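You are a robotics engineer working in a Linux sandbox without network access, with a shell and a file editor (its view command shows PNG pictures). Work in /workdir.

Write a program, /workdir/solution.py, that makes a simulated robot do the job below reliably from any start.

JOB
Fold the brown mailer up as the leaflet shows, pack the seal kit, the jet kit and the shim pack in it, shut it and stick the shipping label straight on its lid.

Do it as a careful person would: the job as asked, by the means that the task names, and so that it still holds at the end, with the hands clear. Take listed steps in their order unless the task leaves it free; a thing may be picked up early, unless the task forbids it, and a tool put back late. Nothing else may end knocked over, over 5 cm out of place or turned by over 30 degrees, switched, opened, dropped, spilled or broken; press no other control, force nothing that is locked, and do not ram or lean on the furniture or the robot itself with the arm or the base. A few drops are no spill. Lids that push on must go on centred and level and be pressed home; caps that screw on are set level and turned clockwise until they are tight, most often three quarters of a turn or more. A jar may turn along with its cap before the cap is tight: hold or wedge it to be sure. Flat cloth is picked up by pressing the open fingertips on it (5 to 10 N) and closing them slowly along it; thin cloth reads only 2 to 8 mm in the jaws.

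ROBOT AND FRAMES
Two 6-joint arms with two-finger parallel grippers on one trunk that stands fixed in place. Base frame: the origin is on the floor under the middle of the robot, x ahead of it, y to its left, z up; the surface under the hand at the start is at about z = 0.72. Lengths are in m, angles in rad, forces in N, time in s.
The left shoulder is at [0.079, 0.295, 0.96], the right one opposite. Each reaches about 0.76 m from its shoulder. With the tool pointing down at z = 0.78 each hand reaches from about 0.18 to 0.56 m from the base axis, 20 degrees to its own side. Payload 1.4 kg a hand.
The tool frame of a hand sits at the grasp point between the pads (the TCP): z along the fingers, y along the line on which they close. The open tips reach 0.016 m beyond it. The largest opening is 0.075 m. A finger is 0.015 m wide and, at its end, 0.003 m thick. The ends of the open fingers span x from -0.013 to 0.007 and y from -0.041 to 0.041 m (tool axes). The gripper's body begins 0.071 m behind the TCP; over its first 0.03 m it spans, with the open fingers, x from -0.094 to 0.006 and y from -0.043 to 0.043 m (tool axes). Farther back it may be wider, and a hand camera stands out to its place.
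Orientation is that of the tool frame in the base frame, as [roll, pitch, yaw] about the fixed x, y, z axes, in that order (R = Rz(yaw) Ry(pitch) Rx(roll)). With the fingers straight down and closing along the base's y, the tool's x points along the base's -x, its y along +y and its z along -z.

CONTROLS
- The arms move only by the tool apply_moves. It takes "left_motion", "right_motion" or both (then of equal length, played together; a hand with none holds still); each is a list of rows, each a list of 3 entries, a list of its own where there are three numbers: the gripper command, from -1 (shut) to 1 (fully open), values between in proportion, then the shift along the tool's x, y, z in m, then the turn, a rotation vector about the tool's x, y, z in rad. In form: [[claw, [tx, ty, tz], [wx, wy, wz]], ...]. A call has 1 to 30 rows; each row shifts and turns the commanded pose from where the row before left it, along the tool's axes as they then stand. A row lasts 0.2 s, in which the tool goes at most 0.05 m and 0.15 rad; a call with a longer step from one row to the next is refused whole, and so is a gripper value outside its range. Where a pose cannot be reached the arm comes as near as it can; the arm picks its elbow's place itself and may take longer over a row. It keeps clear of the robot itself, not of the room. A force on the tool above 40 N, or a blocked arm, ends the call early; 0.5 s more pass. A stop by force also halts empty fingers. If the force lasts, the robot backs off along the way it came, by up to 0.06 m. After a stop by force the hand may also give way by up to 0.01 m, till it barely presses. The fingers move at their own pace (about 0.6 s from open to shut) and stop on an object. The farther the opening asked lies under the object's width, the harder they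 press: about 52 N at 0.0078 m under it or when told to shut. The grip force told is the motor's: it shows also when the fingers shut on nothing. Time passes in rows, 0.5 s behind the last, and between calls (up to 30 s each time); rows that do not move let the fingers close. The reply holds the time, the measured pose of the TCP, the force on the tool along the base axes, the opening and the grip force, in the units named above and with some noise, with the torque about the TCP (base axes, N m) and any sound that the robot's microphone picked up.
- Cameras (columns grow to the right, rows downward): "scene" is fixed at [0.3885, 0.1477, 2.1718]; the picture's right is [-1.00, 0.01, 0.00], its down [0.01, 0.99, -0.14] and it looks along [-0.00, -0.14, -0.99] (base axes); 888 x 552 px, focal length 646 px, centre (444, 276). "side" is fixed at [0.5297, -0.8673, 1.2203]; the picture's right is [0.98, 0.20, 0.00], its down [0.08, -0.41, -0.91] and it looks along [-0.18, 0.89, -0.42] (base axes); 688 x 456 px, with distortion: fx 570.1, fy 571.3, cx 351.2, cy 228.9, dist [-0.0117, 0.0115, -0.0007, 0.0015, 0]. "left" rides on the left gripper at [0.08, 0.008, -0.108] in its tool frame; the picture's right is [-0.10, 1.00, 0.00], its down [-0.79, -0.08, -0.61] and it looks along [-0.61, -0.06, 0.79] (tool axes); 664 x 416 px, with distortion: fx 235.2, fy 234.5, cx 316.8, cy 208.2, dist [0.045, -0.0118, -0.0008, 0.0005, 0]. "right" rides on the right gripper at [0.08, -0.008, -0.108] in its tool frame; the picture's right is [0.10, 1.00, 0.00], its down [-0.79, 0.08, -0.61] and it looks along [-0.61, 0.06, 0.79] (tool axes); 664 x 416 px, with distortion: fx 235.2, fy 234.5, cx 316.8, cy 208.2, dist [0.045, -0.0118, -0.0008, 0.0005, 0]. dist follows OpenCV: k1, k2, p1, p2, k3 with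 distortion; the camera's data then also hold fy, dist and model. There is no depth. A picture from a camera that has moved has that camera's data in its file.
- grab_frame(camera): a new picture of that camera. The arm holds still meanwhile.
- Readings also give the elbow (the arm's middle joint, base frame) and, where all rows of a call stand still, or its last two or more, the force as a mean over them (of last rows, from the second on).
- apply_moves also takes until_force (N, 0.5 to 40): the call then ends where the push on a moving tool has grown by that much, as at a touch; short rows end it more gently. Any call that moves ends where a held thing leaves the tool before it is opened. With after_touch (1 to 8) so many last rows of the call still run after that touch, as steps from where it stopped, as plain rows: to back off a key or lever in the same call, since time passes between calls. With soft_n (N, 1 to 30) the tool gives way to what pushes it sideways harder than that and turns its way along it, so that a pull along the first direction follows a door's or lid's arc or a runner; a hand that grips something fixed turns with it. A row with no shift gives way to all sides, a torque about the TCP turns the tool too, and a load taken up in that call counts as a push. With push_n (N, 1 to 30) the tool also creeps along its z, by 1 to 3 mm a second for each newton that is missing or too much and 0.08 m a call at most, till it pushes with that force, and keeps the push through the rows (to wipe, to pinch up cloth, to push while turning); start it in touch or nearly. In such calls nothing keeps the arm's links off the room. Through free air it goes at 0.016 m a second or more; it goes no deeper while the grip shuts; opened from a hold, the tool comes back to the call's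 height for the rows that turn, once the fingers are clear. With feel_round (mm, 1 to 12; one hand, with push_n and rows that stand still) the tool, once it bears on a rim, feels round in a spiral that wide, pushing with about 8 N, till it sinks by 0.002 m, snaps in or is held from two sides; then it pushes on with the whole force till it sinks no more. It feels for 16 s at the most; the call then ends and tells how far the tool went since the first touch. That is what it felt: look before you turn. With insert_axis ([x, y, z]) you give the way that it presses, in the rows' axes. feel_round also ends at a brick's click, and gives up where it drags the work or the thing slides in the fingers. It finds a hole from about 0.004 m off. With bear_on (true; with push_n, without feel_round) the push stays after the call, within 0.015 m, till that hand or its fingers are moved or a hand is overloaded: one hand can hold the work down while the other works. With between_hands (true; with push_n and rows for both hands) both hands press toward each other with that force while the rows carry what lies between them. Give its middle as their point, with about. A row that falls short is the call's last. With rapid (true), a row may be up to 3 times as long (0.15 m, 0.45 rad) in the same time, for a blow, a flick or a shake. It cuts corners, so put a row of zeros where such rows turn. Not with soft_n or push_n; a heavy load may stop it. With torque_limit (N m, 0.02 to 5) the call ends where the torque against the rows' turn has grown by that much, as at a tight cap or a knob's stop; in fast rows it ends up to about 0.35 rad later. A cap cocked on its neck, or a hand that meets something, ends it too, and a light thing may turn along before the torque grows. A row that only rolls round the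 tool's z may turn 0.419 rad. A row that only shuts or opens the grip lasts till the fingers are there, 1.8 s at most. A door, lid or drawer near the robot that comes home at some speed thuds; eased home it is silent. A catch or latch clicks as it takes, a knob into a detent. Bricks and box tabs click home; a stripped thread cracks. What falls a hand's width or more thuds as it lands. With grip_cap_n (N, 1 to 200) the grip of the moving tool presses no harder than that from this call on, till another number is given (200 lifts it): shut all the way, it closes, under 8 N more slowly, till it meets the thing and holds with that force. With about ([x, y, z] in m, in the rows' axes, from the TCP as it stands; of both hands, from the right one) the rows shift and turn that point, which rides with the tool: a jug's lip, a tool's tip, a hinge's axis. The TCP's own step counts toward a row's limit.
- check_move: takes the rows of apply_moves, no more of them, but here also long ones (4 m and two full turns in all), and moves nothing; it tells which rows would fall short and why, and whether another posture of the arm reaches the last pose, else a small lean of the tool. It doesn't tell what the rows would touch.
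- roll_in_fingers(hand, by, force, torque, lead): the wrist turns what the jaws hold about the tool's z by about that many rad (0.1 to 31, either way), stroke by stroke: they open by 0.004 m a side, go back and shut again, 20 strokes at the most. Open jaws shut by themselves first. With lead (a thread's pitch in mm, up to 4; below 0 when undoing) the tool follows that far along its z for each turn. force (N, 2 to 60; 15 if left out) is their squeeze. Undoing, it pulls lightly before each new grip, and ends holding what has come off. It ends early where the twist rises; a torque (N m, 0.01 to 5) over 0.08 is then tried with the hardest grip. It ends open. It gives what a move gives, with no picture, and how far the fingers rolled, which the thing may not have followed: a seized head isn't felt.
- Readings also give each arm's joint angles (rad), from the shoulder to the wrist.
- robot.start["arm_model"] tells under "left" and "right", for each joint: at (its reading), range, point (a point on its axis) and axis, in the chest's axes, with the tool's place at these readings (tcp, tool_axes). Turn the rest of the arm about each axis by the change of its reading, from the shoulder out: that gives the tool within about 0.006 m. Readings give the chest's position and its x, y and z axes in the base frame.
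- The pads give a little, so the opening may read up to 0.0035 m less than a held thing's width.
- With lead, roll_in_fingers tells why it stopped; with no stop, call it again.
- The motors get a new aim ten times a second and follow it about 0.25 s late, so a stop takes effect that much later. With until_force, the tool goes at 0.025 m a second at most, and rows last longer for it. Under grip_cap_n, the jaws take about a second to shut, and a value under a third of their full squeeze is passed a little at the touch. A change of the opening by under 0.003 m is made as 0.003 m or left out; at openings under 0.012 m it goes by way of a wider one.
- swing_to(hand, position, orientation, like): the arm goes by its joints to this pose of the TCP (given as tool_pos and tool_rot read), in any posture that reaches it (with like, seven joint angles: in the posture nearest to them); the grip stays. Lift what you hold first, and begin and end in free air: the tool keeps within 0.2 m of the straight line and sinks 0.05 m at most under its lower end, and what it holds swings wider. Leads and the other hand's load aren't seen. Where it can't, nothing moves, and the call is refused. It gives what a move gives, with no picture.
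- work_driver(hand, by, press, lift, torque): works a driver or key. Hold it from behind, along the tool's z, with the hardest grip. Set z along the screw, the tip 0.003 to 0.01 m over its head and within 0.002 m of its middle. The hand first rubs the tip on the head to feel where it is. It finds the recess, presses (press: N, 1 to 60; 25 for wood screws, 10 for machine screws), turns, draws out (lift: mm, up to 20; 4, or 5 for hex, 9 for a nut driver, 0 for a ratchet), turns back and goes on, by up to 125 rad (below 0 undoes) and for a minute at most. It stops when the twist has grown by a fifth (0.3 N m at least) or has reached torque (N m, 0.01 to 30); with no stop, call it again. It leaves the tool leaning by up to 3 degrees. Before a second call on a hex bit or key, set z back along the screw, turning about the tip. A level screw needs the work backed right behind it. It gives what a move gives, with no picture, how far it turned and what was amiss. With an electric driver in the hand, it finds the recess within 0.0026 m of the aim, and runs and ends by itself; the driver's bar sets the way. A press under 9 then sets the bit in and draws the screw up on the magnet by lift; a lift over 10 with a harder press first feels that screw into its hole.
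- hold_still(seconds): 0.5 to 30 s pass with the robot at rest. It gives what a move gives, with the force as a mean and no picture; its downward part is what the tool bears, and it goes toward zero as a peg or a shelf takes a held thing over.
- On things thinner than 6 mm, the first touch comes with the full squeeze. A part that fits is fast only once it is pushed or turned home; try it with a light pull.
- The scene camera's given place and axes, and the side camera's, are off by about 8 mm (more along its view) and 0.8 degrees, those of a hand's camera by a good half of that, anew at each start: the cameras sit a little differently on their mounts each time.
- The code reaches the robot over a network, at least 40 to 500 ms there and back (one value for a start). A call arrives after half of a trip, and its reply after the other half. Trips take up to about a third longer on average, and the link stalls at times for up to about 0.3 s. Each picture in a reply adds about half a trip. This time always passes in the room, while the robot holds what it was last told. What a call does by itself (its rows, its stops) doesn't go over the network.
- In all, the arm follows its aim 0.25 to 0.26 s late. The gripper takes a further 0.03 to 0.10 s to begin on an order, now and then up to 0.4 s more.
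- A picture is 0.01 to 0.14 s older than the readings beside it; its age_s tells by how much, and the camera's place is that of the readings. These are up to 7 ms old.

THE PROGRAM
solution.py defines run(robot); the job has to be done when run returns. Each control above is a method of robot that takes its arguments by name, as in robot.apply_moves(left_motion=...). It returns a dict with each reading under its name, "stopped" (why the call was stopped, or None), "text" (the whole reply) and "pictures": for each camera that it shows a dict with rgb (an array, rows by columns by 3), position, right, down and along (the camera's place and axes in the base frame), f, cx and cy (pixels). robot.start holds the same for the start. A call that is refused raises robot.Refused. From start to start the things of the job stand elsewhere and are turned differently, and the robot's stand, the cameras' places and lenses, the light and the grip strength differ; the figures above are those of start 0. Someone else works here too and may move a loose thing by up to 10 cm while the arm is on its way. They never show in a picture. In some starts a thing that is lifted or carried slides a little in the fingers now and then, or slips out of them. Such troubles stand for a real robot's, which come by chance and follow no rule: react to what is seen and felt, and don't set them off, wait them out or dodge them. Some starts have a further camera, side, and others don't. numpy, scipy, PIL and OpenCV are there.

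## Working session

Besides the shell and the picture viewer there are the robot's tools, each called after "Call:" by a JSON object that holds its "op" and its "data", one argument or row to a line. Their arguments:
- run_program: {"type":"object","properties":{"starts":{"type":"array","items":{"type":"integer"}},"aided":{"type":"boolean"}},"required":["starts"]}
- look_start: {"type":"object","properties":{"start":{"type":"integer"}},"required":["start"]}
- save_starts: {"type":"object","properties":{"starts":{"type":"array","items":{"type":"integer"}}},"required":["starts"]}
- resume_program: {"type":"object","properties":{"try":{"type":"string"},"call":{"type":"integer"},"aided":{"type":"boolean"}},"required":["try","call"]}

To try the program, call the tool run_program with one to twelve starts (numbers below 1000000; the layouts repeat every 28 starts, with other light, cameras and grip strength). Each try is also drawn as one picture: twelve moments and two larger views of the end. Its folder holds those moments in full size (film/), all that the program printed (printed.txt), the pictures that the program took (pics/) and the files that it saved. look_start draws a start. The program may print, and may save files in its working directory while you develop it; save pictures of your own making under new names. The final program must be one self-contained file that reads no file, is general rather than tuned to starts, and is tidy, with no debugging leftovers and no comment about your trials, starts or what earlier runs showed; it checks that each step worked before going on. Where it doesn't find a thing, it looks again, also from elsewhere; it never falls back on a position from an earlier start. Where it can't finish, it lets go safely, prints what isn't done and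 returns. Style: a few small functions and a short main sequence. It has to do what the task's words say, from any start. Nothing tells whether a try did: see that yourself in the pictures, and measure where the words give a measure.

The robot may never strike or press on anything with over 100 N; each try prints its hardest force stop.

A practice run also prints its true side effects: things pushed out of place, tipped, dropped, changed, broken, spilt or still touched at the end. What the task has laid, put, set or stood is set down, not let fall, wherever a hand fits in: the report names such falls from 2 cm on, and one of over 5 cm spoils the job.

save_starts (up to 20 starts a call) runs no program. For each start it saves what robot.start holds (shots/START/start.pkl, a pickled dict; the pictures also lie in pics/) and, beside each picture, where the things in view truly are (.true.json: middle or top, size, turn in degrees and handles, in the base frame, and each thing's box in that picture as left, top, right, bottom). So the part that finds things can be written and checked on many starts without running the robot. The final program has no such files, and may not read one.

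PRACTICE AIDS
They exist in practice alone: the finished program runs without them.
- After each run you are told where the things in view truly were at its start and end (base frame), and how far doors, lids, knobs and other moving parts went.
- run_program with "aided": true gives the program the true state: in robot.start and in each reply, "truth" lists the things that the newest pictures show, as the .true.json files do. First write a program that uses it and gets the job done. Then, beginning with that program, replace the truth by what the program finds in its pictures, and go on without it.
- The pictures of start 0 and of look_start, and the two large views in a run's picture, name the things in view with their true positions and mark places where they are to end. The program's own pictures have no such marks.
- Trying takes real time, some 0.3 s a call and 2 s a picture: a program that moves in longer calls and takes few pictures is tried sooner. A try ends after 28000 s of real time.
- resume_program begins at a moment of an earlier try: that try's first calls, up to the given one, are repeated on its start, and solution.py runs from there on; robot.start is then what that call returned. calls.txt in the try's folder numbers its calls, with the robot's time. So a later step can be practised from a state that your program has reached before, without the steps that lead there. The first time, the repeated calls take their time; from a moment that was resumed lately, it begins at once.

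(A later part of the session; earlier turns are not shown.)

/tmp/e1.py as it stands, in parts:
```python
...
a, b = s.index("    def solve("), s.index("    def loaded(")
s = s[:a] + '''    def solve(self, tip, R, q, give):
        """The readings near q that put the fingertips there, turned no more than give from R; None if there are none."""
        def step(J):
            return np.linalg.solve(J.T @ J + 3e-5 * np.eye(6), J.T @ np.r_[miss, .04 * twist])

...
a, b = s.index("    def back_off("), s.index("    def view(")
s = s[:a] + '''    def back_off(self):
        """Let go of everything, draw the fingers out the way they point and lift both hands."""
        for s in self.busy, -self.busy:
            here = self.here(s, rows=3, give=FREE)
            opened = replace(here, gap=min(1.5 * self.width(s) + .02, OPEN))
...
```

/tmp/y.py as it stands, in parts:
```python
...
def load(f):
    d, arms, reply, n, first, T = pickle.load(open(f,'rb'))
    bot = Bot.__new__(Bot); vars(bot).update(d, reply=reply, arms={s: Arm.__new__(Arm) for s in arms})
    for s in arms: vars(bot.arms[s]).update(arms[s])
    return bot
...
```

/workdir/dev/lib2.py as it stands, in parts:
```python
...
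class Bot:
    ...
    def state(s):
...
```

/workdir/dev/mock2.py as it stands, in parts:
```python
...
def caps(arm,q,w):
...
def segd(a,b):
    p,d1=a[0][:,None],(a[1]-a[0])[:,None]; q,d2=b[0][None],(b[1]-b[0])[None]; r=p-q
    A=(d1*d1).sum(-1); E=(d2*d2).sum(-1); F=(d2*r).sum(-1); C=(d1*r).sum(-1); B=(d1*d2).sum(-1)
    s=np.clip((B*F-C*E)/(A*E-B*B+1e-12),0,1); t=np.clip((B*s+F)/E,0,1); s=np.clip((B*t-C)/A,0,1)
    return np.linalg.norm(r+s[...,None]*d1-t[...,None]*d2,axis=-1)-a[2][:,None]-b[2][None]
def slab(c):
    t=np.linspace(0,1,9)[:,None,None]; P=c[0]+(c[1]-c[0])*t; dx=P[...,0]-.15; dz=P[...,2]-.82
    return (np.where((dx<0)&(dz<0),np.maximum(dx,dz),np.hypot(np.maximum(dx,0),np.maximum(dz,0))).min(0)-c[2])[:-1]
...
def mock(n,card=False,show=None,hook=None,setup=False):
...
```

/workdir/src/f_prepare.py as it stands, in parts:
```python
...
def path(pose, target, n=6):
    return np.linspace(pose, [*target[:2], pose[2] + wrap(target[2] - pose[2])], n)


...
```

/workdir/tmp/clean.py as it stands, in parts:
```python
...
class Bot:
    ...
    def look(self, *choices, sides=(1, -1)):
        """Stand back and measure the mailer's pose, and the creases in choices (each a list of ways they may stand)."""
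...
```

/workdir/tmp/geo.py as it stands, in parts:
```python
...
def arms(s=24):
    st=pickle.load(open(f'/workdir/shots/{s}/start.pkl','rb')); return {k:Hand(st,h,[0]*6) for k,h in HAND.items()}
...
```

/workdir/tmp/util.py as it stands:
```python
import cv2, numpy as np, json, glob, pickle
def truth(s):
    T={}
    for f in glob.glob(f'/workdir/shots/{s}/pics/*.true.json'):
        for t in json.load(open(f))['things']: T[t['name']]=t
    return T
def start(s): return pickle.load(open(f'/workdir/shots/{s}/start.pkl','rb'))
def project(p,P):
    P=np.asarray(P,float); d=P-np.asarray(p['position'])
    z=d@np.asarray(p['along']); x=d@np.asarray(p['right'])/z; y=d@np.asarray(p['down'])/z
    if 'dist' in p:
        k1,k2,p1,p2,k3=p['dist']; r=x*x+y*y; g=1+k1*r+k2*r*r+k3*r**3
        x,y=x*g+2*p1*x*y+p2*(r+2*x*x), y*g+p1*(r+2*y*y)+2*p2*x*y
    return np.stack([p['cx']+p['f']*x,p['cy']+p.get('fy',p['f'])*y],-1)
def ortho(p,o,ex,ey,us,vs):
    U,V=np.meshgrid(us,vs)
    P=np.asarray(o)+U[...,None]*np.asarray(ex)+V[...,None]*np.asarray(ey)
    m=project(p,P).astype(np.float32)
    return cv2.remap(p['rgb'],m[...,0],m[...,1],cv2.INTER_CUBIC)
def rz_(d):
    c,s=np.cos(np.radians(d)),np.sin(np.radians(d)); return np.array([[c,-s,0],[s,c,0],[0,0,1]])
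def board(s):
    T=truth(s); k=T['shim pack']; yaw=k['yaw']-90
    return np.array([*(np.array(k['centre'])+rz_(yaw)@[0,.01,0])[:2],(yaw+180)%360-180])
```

```bash
cd /workdir; grep -l "leant" runs/*/log.txt runs/*/printed.txt 2>/dev/null | head; grep -h -B6 -A2 "leant" runs/106*/log.txt runs/105*/log.txt | cut -c1-170; ls runs/108_start69 runs/108_start69/film | tr '\n' ' '; sed -n 1,3p runs/108_start69/calls.txt | cut -c1-300;  python -c "
import numpy as np; np.set_printoptions(precision=3,suppress=True); print(np.load('tmp/caps.npy'))"
```

```text
runs/083_start18/log.txt
runs/094_start20/log.txt
runs/106_start65/log.txt
runs/108_start69/log.txt
174 375s overfold_front_wall/look:719 L -220,4,169 e-0,3,-1 F-1,1,0 w50 M-6,-1,1/1
   LOOK#15 pic62 346,-14/-89.7 moved 5,3/0.0 err 7,-3/-0.7 cpu 0.5
   ck 174
177 380s overfold_front_wall/press:977 L -118,32,2 e-1,-4,-1 F-2,1,21 w75 M-3,-7,1/1
178 382s act/overfold_front_wall:1152 R 28,-14,32 e-2,0,-3 F-0,-4,6 w20 M-3,-7,1/1 F=137 rfe=-5 lfe=-5
179 384s act/overfold_front_wall:1153 R 29,-5,31 e-1,-2,-4 F-3,1,10 w33 M-3,-7,1/1 F=143 rfe=-16 lfe=-16
180 !! act/overfold_front_wall:1154  the right forearm leant on something, up to 9 N
180 388s act/overfold_front_wall:1154 R 29,-51,59 e-1,-2,1 F-4,6,-1 w32 M-3,-7,1/1 F=89 rfe=-37 lfe=-37
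181 389s act/overfold_front_wall:1156 R 29,-63,130 e-1,-1,-0 F-0,-1,-3 w50 M-3,-7,1/1
runs/108_start69: calls.txt ck_c_108.8.pkl ck_c_128.4.pkl ck_c_152.4.pkl ck_c_176.7.pkl ck_c_196.9.pkl ck_c_216.4.pkl ck_c_236.5.pkl ck_c_256.2.pkl ck_c_289.4.pkl ck_c_315.5.pkl ck_c_335.7.pkl ck_c_353.5.pkl ck_c_373.6.pkl ck_c_405.1.pkl ck_c_437.2.pkl ck_c_456.7.pkl ck_c_474.6.pkl ck_c_486.3.pkl ck_c_50.2.pkl ck_c_528.9.pkl ck_c_546.5.pkl ck_c_600.8.pkl ck_c_620.6.pkl ck_c_636.9.pkl ck_c_66.6.pkl ck_c_680.9.pkl ck_c_718.1.pkl ck_c_755.5.pkl ck_c_790.2.pkl ck_c_826.2.pkl ck_c_844.8.pkl ck_c_85.0.pkl ck_c_859.1.pkl ck_c_896.6.pkl ck_c_950.8.pkl ck_s10_528.9.pkl ck_s11_600.8.pkl ck_s12_636.9.pkl ck_s13_755.5.pkl ck_s14_826.2.pkl ck_s15_844.8.pkl ck_s16_859.1.pkl ck_s17_896.6.pkl ck_s18_950.8.pkl ck_s19_979.0.pkl ck_s1_24.8.pkl ck_s2_50.2.pkl ck_s3_85.0.pkl ck_s4_176.7.pkl ck_s5_256.2.pkl ck_s6_289.4.pkl ck_s7_373.6.pkl ck_s8_437.2.pkl ck_s9_474.6.pkl film film.png log.txt looks.pkl pics printed.txt solution.py  runs/108_start69/film: 00_0s.png 01_62s.png 02_124s.png 03_256s.png 04_374s.png 05_475s.png 06_601s.png 07_681s.png 08_790s.png 09_897s.png 10_953s.png 11_979s.png 1 3.7 s apply_moves
2 4.0 s grab_frame
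3 4.6 s grab_frame
[[-0.003  0.002  0.007 -0.021  0.027 -0.074  0.001]
 [-0.005  0.002  0.007 -0.059  0.024 -0.065  0.001]
 [-0.026 -0.017 -0.091 -0.02   0.028 -0.081  0.021]
 [-0.085 -0.048 -0.074 -0.094  0.017 -0.085  0.005]
 [-0.044  0.001 -0.1   -0.041  0.002 -0.12   0.014]
 [ 0.001  0.008 -0.12   0.093 -0.001 -0.119  0.003]
 [-0.06   0.006 -0.007  0.023  0.005 -0.013  0.039]
 [ 0.046  0.005 -0.     0.065 -0.008  0.002  0.03 ]
 [ 0.001 -0.019  0.076  0.007  0.023  0.071  0.026]
 [ 0.049 -0.    -0.     0.028 -0.001  0.069  0.016]
 [-0.002  0.016  0.003 -0.247 -0.029  0.023  0.041]
 [-0.001  0.016 -0.003 -0.259 -0.009 -0.     0.047]]
```

```bash
cd /workdir; sed -n 125,185p dev/mock2.py | cut -c1-200 | grep -vE "^\s+(for name|d=|if k)" | tail -42; grep -h "leant" runs/083_start18/log.txt runs/094_start20/log.txt | cut -c1-140
```

```text
        if hook: hook(b,plans,where(),g)
        for s,p in plans.items():
            b.arms[s].rows(p)
        n=max(map(len,plans.values())); robot.t+=.2*n+.8*((n+29)//30); robot.n+=(n+29)//30; b.reply=robot.rep()
    Bot.go=go2
    can=Bot.can
    def can2(b,s,ways,pose):
        a=b.arms[s]
        try: plan=a.plan([w.seen_from(pose) for w in ways])
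        except g['Upset']: return False
        other=caps(b.arms[-s],b.arms[-s].told,b.arms[-s].gap)
        for r in plan:
            c=caps(a,r[1],a.gap)
            if slab(c).min()<.03 or segd(c,other).min()<0: return False
        return True
    Bot.can=can2
    if setup: return g,bot,warn,W
    out=[]; times=[]
    for i,(name,step) in enumerate(g['STEPS']):
        cur[0]=i
        try: step(bot)
        except Exception as e:
            out.append(f'  !! step {i} {name}: {e!r} '+('' if isinstance(e,g['GiveUp']) else traceback.format_exc()[-600:])); break
        times.append(round(robot.t))
        if show: print(i,name,round(robot.t),robot.n,bot.pose.round(3))
    print(f'start {n}: t={robot.t:.0f} calls={robot.n} pics={robot.pics} line={bot.line:.3f} front={g["table_front"](bot):.2f}')
    for (i,(wh,what)),v in warn.items(): print(f'  {i} {wh} {what}',*v)
    print(*out,sep='\n',end='\n'*bool(out)); sys.stdout.flush()

def scan(expr,folds,xs,ys,n=24,card=False,yaw=-90,pre='',obst=False):
    g,bot,warn,W=mock(n,card,setup=True); g['size_up'](bot); g['bot']=bot; g['util']=util
    if not obst: W['label']=np.array([2.,2,0]); bot.things['board']=np.array([2.,2,0])
    import copy; arms=copy.deepcopy(bot.arms); st=dict(bot.state)
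    for y in ys:
        for x in xs:
            bot.arms=copy.deepcopy(arms); bot.state={**st,**folds,'x':x,'y':y,'yaw':yaw}; bot.line=y; err=''
            try:
                bot.look(); exec(pre,g); warn.clear(); exec(expr,g)
            except Exception as e: err='!! '+str(e)[:70]
            print(x,y,err,'; '.join(f"{wh.split(':')[-1]} {what} {' '.join(map(str,v))}" for (i,(wh,what)),v in warn.items()))
if __name__=='__main__':
    for n in (range(28) if sys.argv[1]=='all' else eval(f'[{sys.argv[1]}]')): mock(n,'card' in sys.argv,'show' in sys.argv)
194 !! act/overfold_front_wall:1141  the right forearm leant on something, up to 4 N
33 !! back_off:690  the right forearm leant on something, up to 9 N
```

```bash
cd /workdir; cat > /tmp/ow.py <<'E'
import sys; sys.path.insert(0,'/workdir/dev')
from mock2 import *
n,x,y,yaw,s=13,.349,.020,-93.5,-1
if len(sys.argv)>1: n,x,y,yaw,s=9,.346,-.014,-89.7,1
def hook(b,plans,wh,g):
    if 'overfold' not in wh or b.state['front wall']!=88: return
    for k,p in plans.items():
        for i,r in enumerate(p):
            c=caps(b.arms[k],r[0],r[2]); o=caps(b.arms[-k],b.arms[-k].q,.075); D=segd(c,o); sl=slab(c)
            S=segd(c,c)[12,:8]
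            if i%3==0 or i==len(p)-1: print(wh[-4:],i,'q',np.round(r[0],2),'arms',round(D.min()*1e3),np.unravel_index(D.argmin(),D.shape)[0],np.unravel_index(D.argmin(),D.shape)[1],'fore-other',round(D[8:13].min()*1e3),D[8:13].min(1).argmin()+8,'slab',round(sl[8:].min()*1e3),sl[8:].argmin()+8,'self',round(S.min()*1e3),S.argmin())
g,bot,warn,W=mock(n,hook=hook,setup=True); g['size_up'](bot)
bot.state.update({'back wall':39,'front wall':29,'x':.433,'y':y,'yaw':yaw,'left back ear':90,'right back ear':90}); bot.look()
g['rolling_y']=lambda b:y
g['overfold_front_wall'](bot,s); print(bot.pose, bot.arms[s].range.T)
E
python /tmp/ow.py; python /tmp/ow.py 1 | tail -14
```

```text
g180 0 q [ 0.58  1.17  1.01  1.48  1.   -1.11] arms 25 5 2 fore-other 36 10 slab 235 8 self 68 6
g180 3 q [ 0.57  1.2   0.96  1.49  1.   -1.12] arms 22 5 2 fore-other 37 10 slab 237 8 self 68 6
g180 5 q [ 0.58  1.17  1.01  1.42  1.02 -1.1 ] arms 22 5 2 fore-other 37 10 slab 235 8 self 68 6
g181 0 q [ 0.59  1.08  1.14  1.29  1.06 -1.07] arms 26 5 2 fore-other 35 8 slab 227 8 self 69 6
g181 3 q [ 0.64  0.81  1.55  0.85  1.2  -0.97] arms 3 9 8 fore-other 3 9 slab 192 8 self 70 6
g181 4 q [ 0.66  0.73  1.68  0.71  1.26 -0.94] arms -4 9 8 fore-other -4 9 slab 178 8 self 70 6
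g182 0 q [ 0.67  0.72  1.69  0.69  1.27 -0.94] arms -4 9 8 fore-other -4 9 slab 176 8 self 70 6
g182 3 q [ 0.66  0.73  1.7   0.66  1.28 -0.94] arms -5 9 8 fore-other -5 9 slab 174 8 self 70 6
g182 6 q [ 0.66  0.75  1.69  0.65  1.28 -0.95] arms -5 9 8 fore-other -5 9 slab 173 8 self 70 6
g182 9 q [ 0.66  0.76  1.69  0.64  1.28 -0.95] arms -4 9 8 fore-other -4 9 slab 173 8 self 70 6
g182 12 q [ 0.68  0.66  1.75  0.67  1.28 -0.92] arms -4 9 8 fore-other -4 9 slab 171 8 self 70 6
g182 14 q [ 0.79  0.45  2.04  0.46  1.38 -0.82] arms 24 9 12 fore-other 24 9 slab 133 8 self 70 6
g184 0 q [ 0.78  0.46  2.02  0.47  1.37 -0.83] arms 25 9 12 fore-other 25 9 slab 136 8 self 70 6
g184 3 q [ 0.82  0.27  1.96  0.72  1.38 -0.8 ] arms 40 5 12 fore-other 47 9 slab 187 8 self 70 6
[ 3.45001482e-01  1.99982549e-02 -9.35000000e+01] [[-2.55309 -1.50589  0.42    -1.50589  0.06491 -2.02949]
 [ 2.98942  2.02949  3.02433  1.50589  3.07669  2.02949]]
g180 5 q [ 0.58  1.15  1.04  1.37  1.   -1.04] arms 16 5 3 fore-other 30 12 slab 231 10 self 62 6
g181 0 q [ 0.59  1.07  1.17  1.24  1.04 -1.01] arms 18 5 3 fore-other 32 12 slab 228 10 self 63 6
g181 3 q [ 0.65  0.8   1.56  0.82  1.19 -0.9 ] arms 3 8 9 fore-other 3 8 slab 202 9 self 66 6
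g181 4 q [ 0.67  0.73  1.68  0.69  1.26 -0.87] arms 0 8 9 fore-other 0 8 slab 187 9 self 67 6
g182 0 q [ 0.68  0.72  1.7   0.66  1.27 -0.87] arms 0 8 9 fore-other 0 8 slab 185 9 self 67 6
g182 3 q [ 0.68  0.73  1.7   0.63  1.28 -0.87] arms -2 8 9 fore-other -2 8 slab 182 9 self 67 6
g182 6 q [ 0.67  0.75  1.69  0.63  1.28 -0.88] arms -2 8 9 fore-other -2 8 slab 182 9 self 67 6
g182 9 q [ 0.67  0.76  1.69  0.62  1.28 -0.88] arms -3 8 9 fore-other -3 8 slab 182 9 self 67 6
g182 12 q [ 0.7   0.66  1.75  0.65  1.28 -0.85] arms 4 8 9 fore-other 4 8 slab 180 9 self 67 6
g182 14 q [ 0.82  0.46  2.02  0.45  1.39 -0.74] arms 30 8 10 fore-other 30 8 slab 132 10 self 68 6
g184 0 q [ 0.8   0.47  2.    0.46  1.39 -0.75] arms 31 8 10 fore-other 31 8 slab 136 10 self 68 6
g184 3 q [ 0.84  0.28  1.94  0.71  1.4  -0.72] arms 48 5 10 fore-other 57 8 slab 169 10 self 68 6
[ 3.45001408e-01 -1.39982596e-02 -8.97000000e+01] [[-2.55309 -1.50589  0.42    -1.50589  0.06491 -2.02949]
 [ 2.98942  2.02949  3.02433  1.50589  3.07669  2.02949]]
```

```bash
cd /workdir; wc -l src/*.py; cat src/g_fold.py
```

```text
  176 src/a_geo.py
  136 src/b_arm.py
  181 src/c_see.py
   96 src/d_find.py
  196 src/e_bot.py
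  201 src/f_prepare.py
  393 src/g_fold.py
  338 src/h_finish.py
 1717 total
# ---------------------------------------------------------------- folding

def press(bot, s, u, v, R, gap, force):
    """Hold the blank down with the fingertips."""
    bot.move(s, bot.rise(s, .12) + [at((u, v, .12), R, gap), at((u, v, .018), R, gap), at((u, v, .003), R, gap, pace=.01),
                                    at((u, v, .003), R, gap, force=-force * Z)])


def straddle(bot, s, hinge, out, length, top, cap=12):
    """Raise a flap that lies flat: one finger bears on its crease, the other grips its edge, and the hand tips over."""
    gap, push = min(OPEN, length + .012), .012

    def lean(angle):
        aside = max(0, -angle) * slant
        return across(s, angle, aside) if out[0] else along(s, aside, angle)

    def outer(d, z, angle=7, **options):
        return at(hinge + out * d + Z * z, lean(angle), gap, out, **options)

    def inner(angle, **options):
        return at(hinge + out * (length - gap - push) + Z * .0027, lean(angle), gap, -out, **options)

    for slant in .35, .5, .65, .8, .95:
        if bot.reaches(s, inner(-top).shifted(-.012 * out + .015 * Z)):
            break
    bot.move(s, bot.rise(s, .1) + [outer(length + .008, .08), outer(length + .008, .012),
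                                   outer(length + .008, -.001, force=-2 * Z, pace=.008)])
    for force in np.arange(3, 13, 1.5):
        bot.move(s, [outer(length - push, -.001, force=-2 * Z - force * out, rows=2)])
        slid = length - (bot.felt(s, out) - hinge) @ out
        if slid > .003:
            break
    hinge = hinge - slid * out
    seated = inner(2, force=-19 * Z - 2 * out, rows=3)
    seated.contact *= .3
    try:
        bot.move(s, [seated, replace(seated, gap=gap - .005)], cap=cap)
        tipped = inner(-top, force=-19 * Z, grip=length - .009)    # shut any further, the jaws would fold the flap too far
        bot.move(s, [inner(a, force=-19 * Z - out, grip=gap - .008) for a in (2, -4)] +
                 [inner(-10, force=-19 * Z, grip=tipped.gap), tipped, replace(tipped, rows=2)])
        bot.move(s, [inner(-top, force=-8 * Z, grip=OPEN, rows=2), inner(-top, grip=OPEN)], cap=200)
    except Upset:
        bot.move(s, [bot.here(s, gap=OPEN, rows=2)], cap=200)
    bot.move(s, [bot.here(s, .015 * Z), outer(length + .006, .06, 5, grip=OPEN)])


def bend_inner_wall(bot, s):
    name = HAND[s] + ' inner wall'

    def act():
        straddle(bot, s, np.array([s * .181, 0, 0]), s * U, .0695 * cos(bot.state[name] * .8), 36)
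        bot.state[name] += 11

    bot.until(lambda: bot.state[name] > 17, act, [angles(name, 0, 60)], f'the {name} does not lift', 5)


def fold_over(bot, s, hinge, out, length, lean):
    """Get a finger under a lifted ear, and sweep the ear right over and flat."""
    def finger(d, z, angle, gap=OPEN, **options):
        return at(hinge + out * d + Z * z, lean(angle), gap, out, **options)

    def push(a):
        return 3.2 * (Z * cos(a) - out * sin(a))

    def arc(a, angle=10, gap=.038, share=1., **options):
        r = length - .022
        return finger(r * cos(a) + HALF * sin(a), HALF + r * sin(a) - HALF * cos(a), angle, gap, force=share * push(a), **options)

    bot.move(s, [finger(length + .008, .1, 25), finger(length + .008, .03, 25), finger(length + .006, .005, 30),
                 finger(length - .016, .006, 30, pace=.012, force=.5 * push(60)),
                 finger(length * cos(40) - .013, length * sin(40) - .018, 30, pace=.012, force=.8 * push(50)),
                 arc(60, 25, .05, pace=.012), arc(85, 15, pace=.015, rows=2)])
    bot.move(s, [arc(a) for a in (100, 115, 130)])
    bot.move(s, [arc(145), arc(160), arc(178, share=1.8, rows=4)])
    bot.move(s, [arc(165, share=.5, rows=2), arc(140, share=.3), finger(-.022, .1, 10, .038)])


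def fold_back_ear(bot, s):
    name, hinge = HAND[s] + ' back ear', np.array([s * .1, .09, 0])

    def act():
        if bot.state[name] < 9:
            straddle(bot, s, hinge, s * U, .058, 40, 10)
            bot.state[name] += 12
        else:
            press(bot, -s, -s * .06, .06, along(-s, 22), OPEN, 20)
            fold_over(bot, s, hinge, s * U, .058, lambda a: across(s, a, max(0, a - 5) * .8))
            bot.state[name] = 92

    bot.until(lambda: bot.state[name] > 72, act, [angles(name, 0, 130)], f'the {name} does not fold', 6)


def ear_grip(s, wall, front, gap=0, down=0, inward=0, **options):
    """The hand at a back ear, with the back wall at that angle."""
    tip = np.array([s * .099, .0615, HALF]) + .054 * (V * cos(wall + 45) + Z * sin(wall + 45))
    return at(tip, across(s, 0, front), gap, force=-down * Z - s * inward * U, **options)


def take_ear(bot, s, wall, front, aside=0):
    opened = ear_grip(s, wall, front, .06).shifted(s * aside * U)
    over = opened.shifted(.05 * Z - .01 * V, R=across(s, 0, front + 8))
    bot.move(s, bot.rise(s) + [over.shifted(.02 * Z), over, opened, replace(opened, rows=2), ear_grip(s, wall, front, rows=4)], cap=200)
    if not .001 < bot.width(s) < .006:
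        raise Upset('missed the ear')


def turn_wall(s, start, end, front):
    return [ear_grip(s, a, front + a - start + 4 * min(1, (a - start) / 10), down=4) for a in np.linspace(start, end, 6)]


def leave_ear(bot, s):
    bot.move(s, [bot.here(s, gap=.03, rows=3), bot.here(s, (s * .01, -.03, .05), gap=.03)])


def front_wall_x(bot):
    """Where the blank must lie for a finger to reach the table in front of it."""
    return max(.4, table_front(bot) + .16)


def rolling_y(bot):
    """Nearer to the robot the feeder is less in the way, and the blank lies more to the middle."""
    return min(bot.line, max(.02, bot.line - .038))


def crease_back_wall(bot):
    """Stand the back wall up by its ears, hand over hand, so that it stays part of the way up, and slide the blank on."""
    def act():
        take_ear(bot, 1, bot.state['back wall'], -6)
        bot.move(1, turn_wall(1, bot.state['back wall'], 48, -6))
        bot.state['back wall'] = 46
        take_ear(bot, -1, 46, 4, .012)
        bot.state.update(zip(POSE_SPREAD, (front_wall_x(bot), bot.line, SQUARE)))
        bot.go({s: [ear_grip(s, 47, front, down=1, rows=rows) for rows in (8, 2)] for s, front in ((1, 45), (-1, 5))})
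        leave_ear(bot, 1)
        bot.move(-1, turn_wall(-1, 46, 90, 4))
        bot.move(1, bot.rise(1) + [at((.2, .02, .14), across(1, 15, 15), .06)])
        bot.move(-1, [ear_grip(-1, a, a - 42, down=4) for a in (80, 70, 60, 50)])
        leave_ear(bot, -1)
        bot.state['back wall'] = 39

    choices = [angles('back wall', 0, 70)] + [angles(side + ' back ear', 60, 120) for side in HAND.values()]
    bot.until(lambda: bot.state['back wall'] > 27, act, choices, 'the back wall does not rise')


def pinch(name, folds, u, v, toward, back, gap=0, z=0, **options):
    """The jaws about a panel at (u, v) of the flat blank; the fingers point toward, the hand's back points back."""
    R, t = panel_frames(folds)[name]
    return at(t + R @ [u, v, z], R @ np.c_[-back, np.cross(back, toward), toward], gap, **options)


def overfold_front_wall(bot, s):
    """Pinch the lifted front wall, turn it inwards and press it down on the base, so that it springs back to upright."""
    def grip(a, gap=0, lag=0, **options):
        way = pinch('front wall', {'front wall': a}, s * .03, -.1175, V * cos(15) - s * U * sin(15), -s * U * cos(15) - V * sin(15))
        return at(way.tip, rx(lag) @ way.R, gap, -V * sin(a) - Z * cos(a), **options)

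    def bear(a, lean, force, back=0, gap=.032, **options):
        return at(on_panel('front wall', {'front wall': a}, s * .03, -.1175, -HALF), rx(41 - lean) @ grip(131).R, gap, -V,
                  force=-force * Z + back * V, **options)

    start = max(bot.state['front wall'], 58)
    if bot.state['front wall'] < 50:
        bot.move(s, bot.rise(s) + [at((s * .03, v, z), grip(58).R, .05, -V, pace=pace)
                                   for v, z, pace in ((-.142, .06, .035), (-.135, .013, .02), (-.118, .011, .008))])
        bot.move(s, [grip(a, lag=a - 58, rows=2) for a in (30, 45, 58)] + [grip(58, rows=2, force=-4 * Z)])
    else:
        opened = replace(grip(start), gap=.04)
        bot.move(s, bot.rise(s) + [opened.shifted(.05 * Z), opened, replace(opened, rows=3), grip(start, rows=4)])
    if not .001 < bot.width(s) < .007:
        raise Upset('missed the front wall')
    bot.move(s, [grip(a, force=-5 * Z) for a in np.linspace(start, 90, 4)[1:]])
    pulled = grip(90, force=-2 * Z - 2 * V, pace=.02)
    bot.move(s, [pulled, replace(pulled, rows=2)], (max(.345, table_front(bot) + .085), rolling_y(bot), bot.state['yaw']))
    x, y, _ = place(bot.felt(s) - grip(90).tip, bot.pose)
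    bot.state.update({'x': x, 'y': y, 'front wall': 129})
    bot.move(s, [grip(a, force=-6 * Z) for a in (90, 100, 110, 120, 131, 131)])
    bot.look(sides=(-s,))
    press(bot, -s, -s * .117, .036, across(-s, 0, 18), OPEN, 20)
    bot.state.update({'front wall': 88, 'left front ear': -40, 'right front ear': -40})
    bot.move(s, [bear(131, 41, 6, 3.5, 0, rows=2), bear(133, 41, 6, 4, .01, rows=2), bear(136, 38, 7, 4.5, .02, rows=2)])
    bot.move(s, [bear(139, 28, 9, 4.5), bear(141, 10, 14, 5)])
    bot.move(s, [bear(146, 8, 24, 5, rows=2), bear(150, 8, 32, 4, rows=2), bear(156, 8, 31, 3, rows=3), bear(160, 8, 30, 2, rows=2),
                 bear(160, 8, 12, 1, rows=2), bear(150, 8, 4, 1), bear(130, 8, 2, 1), bear(110, 5, 1, 1), bear(88, 0, 0)])
    bot.move(s, [bear(84, 0, 0, 0, .05), at((s * .03, -.0615, .13), bear(86, 0, 0).R, .05)])


def fold_front_wall(bot):
    def act():
        if bot.state['front wall'] > 16:
            if bot.state['x'] < .428:
                bring_mailer(bot, .442)
            return overfold_front_wall(bot, s)
        if not front_wall_x(bot) - .014 < bot.state['x'] < .445:
            bring_mailer(bot, front_wall_x(bot))
        straddle(bot, s, np.array([s * .04, -.0615, 0]), -V, .071 - bot.state['front wall'] / 4000, 38)
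        bot.state['front wall'] += 11

    s = 1 if bot.line < .01 else -1
    choices = [angles('front wall', 0, 120), [{side + ' front ear': a for side in HAND.values()} for a in range(-70, 11, 10)]]
    bot.until(lambda: bot.state['front wall'] > 83, act, choices, 'the front wall does not stay up', 7)


def fold_front_ear(bot, s):
    name = HAND[s] + ' front ear'

    def grip(a, gap=0, depth=.018, r=.038, **options):
        wall = np.interp(a, [24, 50], [bot.state['front wall'], min(bot.state['front wall'], 87)])
        return pinch(name, {'front wall': wall, name: a}, s * (.1 + r), depth - .13, V, s * U, gap, **options)

    def act():
        press(bot, -s, -s * .155, 0, across(-s, 0, 10), .03, 12)
        start = max(bot.state[name], 24)
        if bot.state[name] < 0:
            bot.move(s, [grip(20, OPEN, depth, .014, z=-.028, pace=pace) for depth, pace in ((-.06, .035), (.018, .02))])
            bot.move(s, [grip(20, .06, z=-.004, rows=rows) for rows in (1, 3)] + [grip(24, rows=4)])
        else:
            bot.move(s, [grip(start, .06, -.06), grip(start, .06), grip(start, .06, rows=3), grip(start, rows=4)])
        if not .001 < bot.width(s) < .007:
            raise Upset('missed the ear')
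        bot.move(s, [grip(a, force=-1.5 * Z) for a in np.linspace(start, 165, 11)] + [grip(165, rows=8)])
        bot.move(s, [grip(a) for a in np.linspace(165, 95, 5)] + [grip(95, .03, rows=3), grip(95, .03, -.05)])
        bot.state[name] = 91

    bot.until(lambda: bot.state[name] > 70, act, [angles(name, -70, 125), angles('front wall', 75, 100)], f'the {name} does not fold')


def side_folds(s, outer, top, inner):
    return {f'{HAND[s]} {name}': a for name, a in (('outer wall', outer), ('wall top', top), ('inner wall', inner))}


def roll_finger(s, outer, bend, lean, gap, r=.029, normal=3, tangent=0):
    """The inner finger on the inner wall's outside, r from its crease, while the side is rolled up."""
    top, slope, share = np.interp(bend, [0, 55, 140, 180], [0, 14, 95, 90]), outer + bend, np.clip((outer - 15) / 60, 0, 1)
    tip = on_panel(HAND[s] + ' inner wall', side_folds(s, outer, top, bend - top), s * (.181 + r), -.015 + .023 * share, -HALF)
    force = normal * (Z * cos(slope) - s * U * sin(slope)) + tangent * (Z * sin(slope) + s * U * cos(slope))
    return at(tip + s * U * .003 * np.clip((180 - slope) / 60, 0, 1), across(s, lean, 25 + 14 * share), gap, -s * U,
              force=force, pace=.014)


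def lift_finger(s, outer, lean, gap, force):
    """The outer finger on the outer wall's outside, near its top."""
    tip = on_panel(HAND[s] + ' outer wall', side_folds(s, outer, 0, 0), s * .158, .008, -HALF)
    return at(tip, across(s, lean, 25 + outer / 6.5), gap, s * U, force=force * (Z * cos(outer) - s * U * sin(outer)), pace=.014)


def clamp(s, gap, force=0, z=.015, v=.022, **options):
    return at((s * .102, v, z), across(s, -4, 40), gap, force=-force * Z, palm=.09, **options)


def roll_side(bot, s, holder, anchor):
    """Scoop the side up and roll its inner wall over the ears. holder(wall, push) gives the other hand's waypoint."""
    def scoop(u, z, **options):
        return at((s * u, -.015, z), across(s, 42, 25), 0, **options)

    def rolled(*stages):
        return [roll_finger(s, *stage) for stage in stages]

    outer = bot.state[HAND[s] + ' outer wall']
    if outer < 25:
        approach = [scoop(.2635, .1), scoop(.2655, .014), scoop(.2635, .006, rows=2), scoop(.2385, .006, pace=.012),
                    scoop(.218, .013, pace=.01, force=1.5 * Z - 2 * s * U), scoop(.2, .025, pace=.01, force=2 * Z - 2 * s * U)]
        rising = [(85, 3, rolled((15, 48, 38, 0), (25, 44, 34, 0), (35, 42, 30, 0), (50, 42, 25, 0), (65, 40, 20, 0), (78, 42, 15, .03, .026))),
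                  (86, 4, rolled((88, 55, 10, .05, .026, 4), (90, 75, 8, .06, .028, 5, 1))),
                  (88, 4, rolled((90, 95, 6, .065, .034, 5, 1), (90, 115, 4, .065, .042, 5, 1)))]
    else:                                   # it has sprung half open: pressed on, its inner wall would drag the ears along
        touch = lift_finger(s, outer - 5, 45, OPEN, 0)
        approach = [touch.shifted(.04 * s * U + .07 * Z, pace=.035), touch.shifted(.03 * s * U + .02 * Z), touch]
        rising = [(85, 5, [lift_finger(s, max(a, outer), lean, OPEN, force) for a, lean, force in ((60, 40, 1.5), (75, 33, 2.5), (90, 26, 4))]),
                  (88, 6, [lift_finger(s, 90, 12, .06, 4)] + rolled((90, 122, 4, .05, .044, 3, 2)))]
    bot.go({s: approach, -s: [holder(85, 0)] * 3 + [holder(85, 2)]}, {-s: anchor})
    for wall, push, ways in rising + [(89, 0, rolled((90, 130, 2, .06, .046, 4), (90, 145, 0, .05, .05, 4))),
                                      (89, 0, rolled((90, 160, -2, .035, .052, 3), (90, 172, -4, .02, .052, 1)))]:
        bot.go({s: ways, -s: [holder(wall, push)]}, {-s: anchor})
    bot.state.update({**side_folds(s, 90, 85, 95), 'back wall': 90, 'front wall': 90})
    bot.move(s, [clamp(s, .02, 0, .02, rows=2), clamp(s, 0, 0, .02, rows=6)], cap=25)
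    if not .006 < bot.width(s) < .02:
        raise Upset('the inner wall did not go in')


def latch_side(bot, s):
    """Close the jaws just so far that the inner wall's tabs stand over their slots, and press with the palm till they click.

    A wider gap leaves the tabs on the floor, and in a narrower one the walls rub too hard to slide; so the gap is varied.
    """
    clicks, gap = bot.clicks, .0126
    bot.move(s, [clamp(s, .015, 0, .02, rows=3), clamp(s, .015, rows=2), clamp(s, .015, 10, rows=3), clamp(s, .015, 16, rows=3)], cap=30)
    for force in np.minimum(np.arange(23, 53), 30):
        if bot.clicks > clicks:
            break
        with suppress(Upset):
            bot.move(s, [clamp(s, gap + .004, rows=3), clamp(s, gap, rows=5)])
            squeeze = bot.reply[HAND[s] + '_gripper_force']
            bot.move(s, [clamp(s, gap, force, rows=4), clamp(s, gap, force, rows=4)])
            gap = gap - .0007 if squeeze < 9 else min(gap + .001 + squeeze / 7000, .014)
    bot.move(s, [clamp(s, .015, 16, rows=2), clamp(s, .015, 24, rows=2), clamp(s, .015, 24, rows=5)])
    bot.move(s, [clamp(s, .015, rows=3), clamp(s, .03, rows=3), clamp(s, .03, 0, .1, -.02)], cap=200)


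def side_choices(s):
    return [[side_folds(s, *folds) for folds in [(90, 85, 95), (0, 0, 20), (15, 5, 30), (35, 20, 45), (50, 40, 60), (70, 55, 80)]],
            angles('back wall', 30, 95)]


def side_stands(bot, s):
    return bot.state[HAND[s] + ' outer wall'] > 80 and bot.state['back wall'] > 80


def fold_left_side(bot):
    """The right hand holds the back wall up by its right ear while the left hand rolls the left side."""
    def act():
        anchor, start = bot.pose, bot.state['back wall']
        take_ear(bot, 1, start, start - 41)
        bot.move(1, turn_wall(1, start, 82, start - 41))
        bot.state['back wall'] = 83
        bot.look(angles('back wall', 70, 95), sides=(-1,))
        roll_side(bot, -1, lambda wall, push: ear_grip(1, wall, wall - 38, down=4, inward=push, rows=3), anchor)
        latch_side(bot, -1)
        bot.move(1, [ear_grip(1, 89, 51, .03, rows=3), ear_grip(1, 89, 51, .03).shifted((0, -.03, .08))], anchor)

    bot.until(lambda: side_stands(bot, -1), act, side_choices(-1), 'the left side does not lock', 4)


def wall_grip(gap=0, z=.035, **options):
    return at((-.101, .005, z), across(-1, -3, 32), gap, **options)


def take_wall(bot):
    bot.move(-1, bot.rise(-1) + [wall_grip(.04, .11), wall_grip(.04), wall_grip(.04, rows=2), wall_grip(rows=5)], cap=10)
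    if not .005 < bot.width(-1) < .016:
        raise Upset('missed the side wall')


def carry_box(bot, target):
    """Slide the box, which the left hand holds by its side wall."""
    poses = path(bot.pose, target, 3)
    if not near(poses[0], target, .008, 2):
        ways = [wall_grip(force=-1.5 * Z, pace=.012, rows=2).seen_from(pose) for pose in [*poses, poses[-1]]]
        bot.state.update(zip(POSE_SPREAD, poses[-1]))
        bot.move(-1, [way.shifted(-TABLE * Z) for way in ways], WORLD)


def leave_wall(bot, pose=None):
    bot.move(-1, [wall_grip(rows=2), wall_grip(.04, rows=3), wall_grip(.04, .11)], pose, cap=200)


def fold_right_side(bot):
    """The left hand holds the finished side, clear of the feeder, while the right hand rolls the right side."""
    def act():
        take_wall(bot)
        x, y = rim_of(FEEDER, bot.things['label'])
        carry_box(bot, np.array([.395, max(bot.line, (y + np.interp(x, [.43, .46, .5, .7], [.44, .38, .38, .18])).max()), SQUARE]))
        anchor = bot.pose
        bot.move(-1, [wall_grip(force=-8 * Z)])
        bot.look(sides=(1,))
        roll_side(bot, 1, lambda wall, push: wall_grip(force=-8 * Z + .6 * push * U, rows=3), anchor)
        nearer = V * min(0, -bot.state['y'])  # an arm that is stretched out cannot press hard
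        bot.move(-1, [wall_grip(force=-2 * Z)], anchor)
        bot.state['y'], anchor = bot.state['y'] + nearer[1], anchor + nearer
        bot.go({s: [way, replace(way, rows=3)] for s, way in
                ((1, clamp(1, 0, 0, .02, pace=.012)), (-1, wall_grip(force=-2 * Z, pace=.012)))}, {-1: anchor})
        bot.move(-1, [wall_grip(force=-8 * Z)], anchor)
        latch_side(bot, 1)
        leave_wall(bot, anchor)

    bot.until(lambda: side_stands(bot, 1), act, side_choices(1), 'the right side does not lock', 4)


def seat_walls(bot):
    """Press the tops of both side walls level with the palms."""
    try:
        bot.go({s: bot.rise(s) + [clamp(s, .04, 0, .11, -.02), clamp(s, .04, 0, .11, -.02, rows=2), clamp(s, .04, 0, .03),
                                  clamp(s, .018, rows=3)] for s in HAND})
        bot.go({s: [clamp(s, .018, 26), clamp(s, .018, 26, rows=10), clamp(s, .018, rows=4), clamp(s, .04, rows=3),
                    clamp(s, .04, 0, .11, -.02)] for s in HAND})
    except Upset:
        bot.back_off()
    bot.look()


def ready_box(bot):
    """Stand the box where both hands reach it well, and seat its walls."""
    target = np.array([.415, 0, SQUARE])

    def act():
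        bot.stand_back([1], *target[:2])
        take_wall(bot)
        carry_box(bot, target)
        leave_wall(bot)

    bot.until(lambda: near(bot.pose, target, .012, 4), act, [angles('lid', -20, 20)], 'the box does not move')
    seat_walls(bot)
```

```bash
cd /workdir; cat /tmp/ow.py; cat dev/build; cat dev/mockall
```

```text
import sys; sys.path.insert(0,'/workdir/dev')
from mock2 import *
n,x,y,yaw,s=13,.349,.020,-93.5,-1
if len(sys.argv)>1: n,x,y,yaw,s=9,.346,-.014,-89.7,1
def hook(b,plans,wh,g):
    if 'overfold' not in wh or b.state['front wall']!=88: return
    for k,p in plans.items():
        for i,r in enumerate(p):
            c=caps(b.arms[k],r[0],r[2]); o=caps(b.arms[-k],b.arms[-k].q,.075); D=segd(c,o); sl=slab(c)
            S=segd(c,c)[12,:8]
            if i%3==0 or i==len(p)-1: print(wh[-4:],i,'q',np.round(r[0],2),'arms',round(D.min()*1e3),np.unravel_index(D.argmin(),D.shape)[0],np.unravel_index(D.argmin(),D.shape)[1],'fore-other',round(D[8:13].min()*1e3),D[8:13].min(1).argmin()+8,'slab',round(sl[8:].min()*1e3),sl[8:].argmin()+8,'self',round(S.min()*1e3),S.argmin())
g,bot,warn,W=mock(n,hook=hook,setup=True); g['size_up'](bot)
bot.state.update({'back wall':39,'front wall':29,'x':.433,'y':y,'yaw':yaw,'left back ear':90,'right back ear':90}); bot.look()
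g['rolling_y']=lambda b:y
g['overfold_front_wall'](bot,s); print(bot.pose, bot.arms[s].range.T)
#!/bin/bash
# usage: dev/build [harness options, python]   -> solution.py
cd /workdir
cat src/*.py > tmp/clean.py
if [ -n "$1" ]; then cat tmp/clean.py dev/harness.py > solution.py; echo "NLINES = $(wc -l < tmp/clean.py)" >> solution.py; echo "$1" >> solution.py; else cp tmp/clean.py solution.py; fi
python -c "import runpy; runpy.run_path('solution.py')"
#!/bin/bash
cd /workdir; (python dev/mock2.py "*range(14)" $@ > tmp/m1.txt & python dev/mock2.py "*range(14,28)" $@ > tmp/m2.txt; wait); cat tmp/m1.txt tmp/m2.txt | awk '/^start/{s=$2; t=t" "s $3; next}{print s, $0}END{print t}' | cut -c1-400 | sort -k2,2n -k3,3 -s
```

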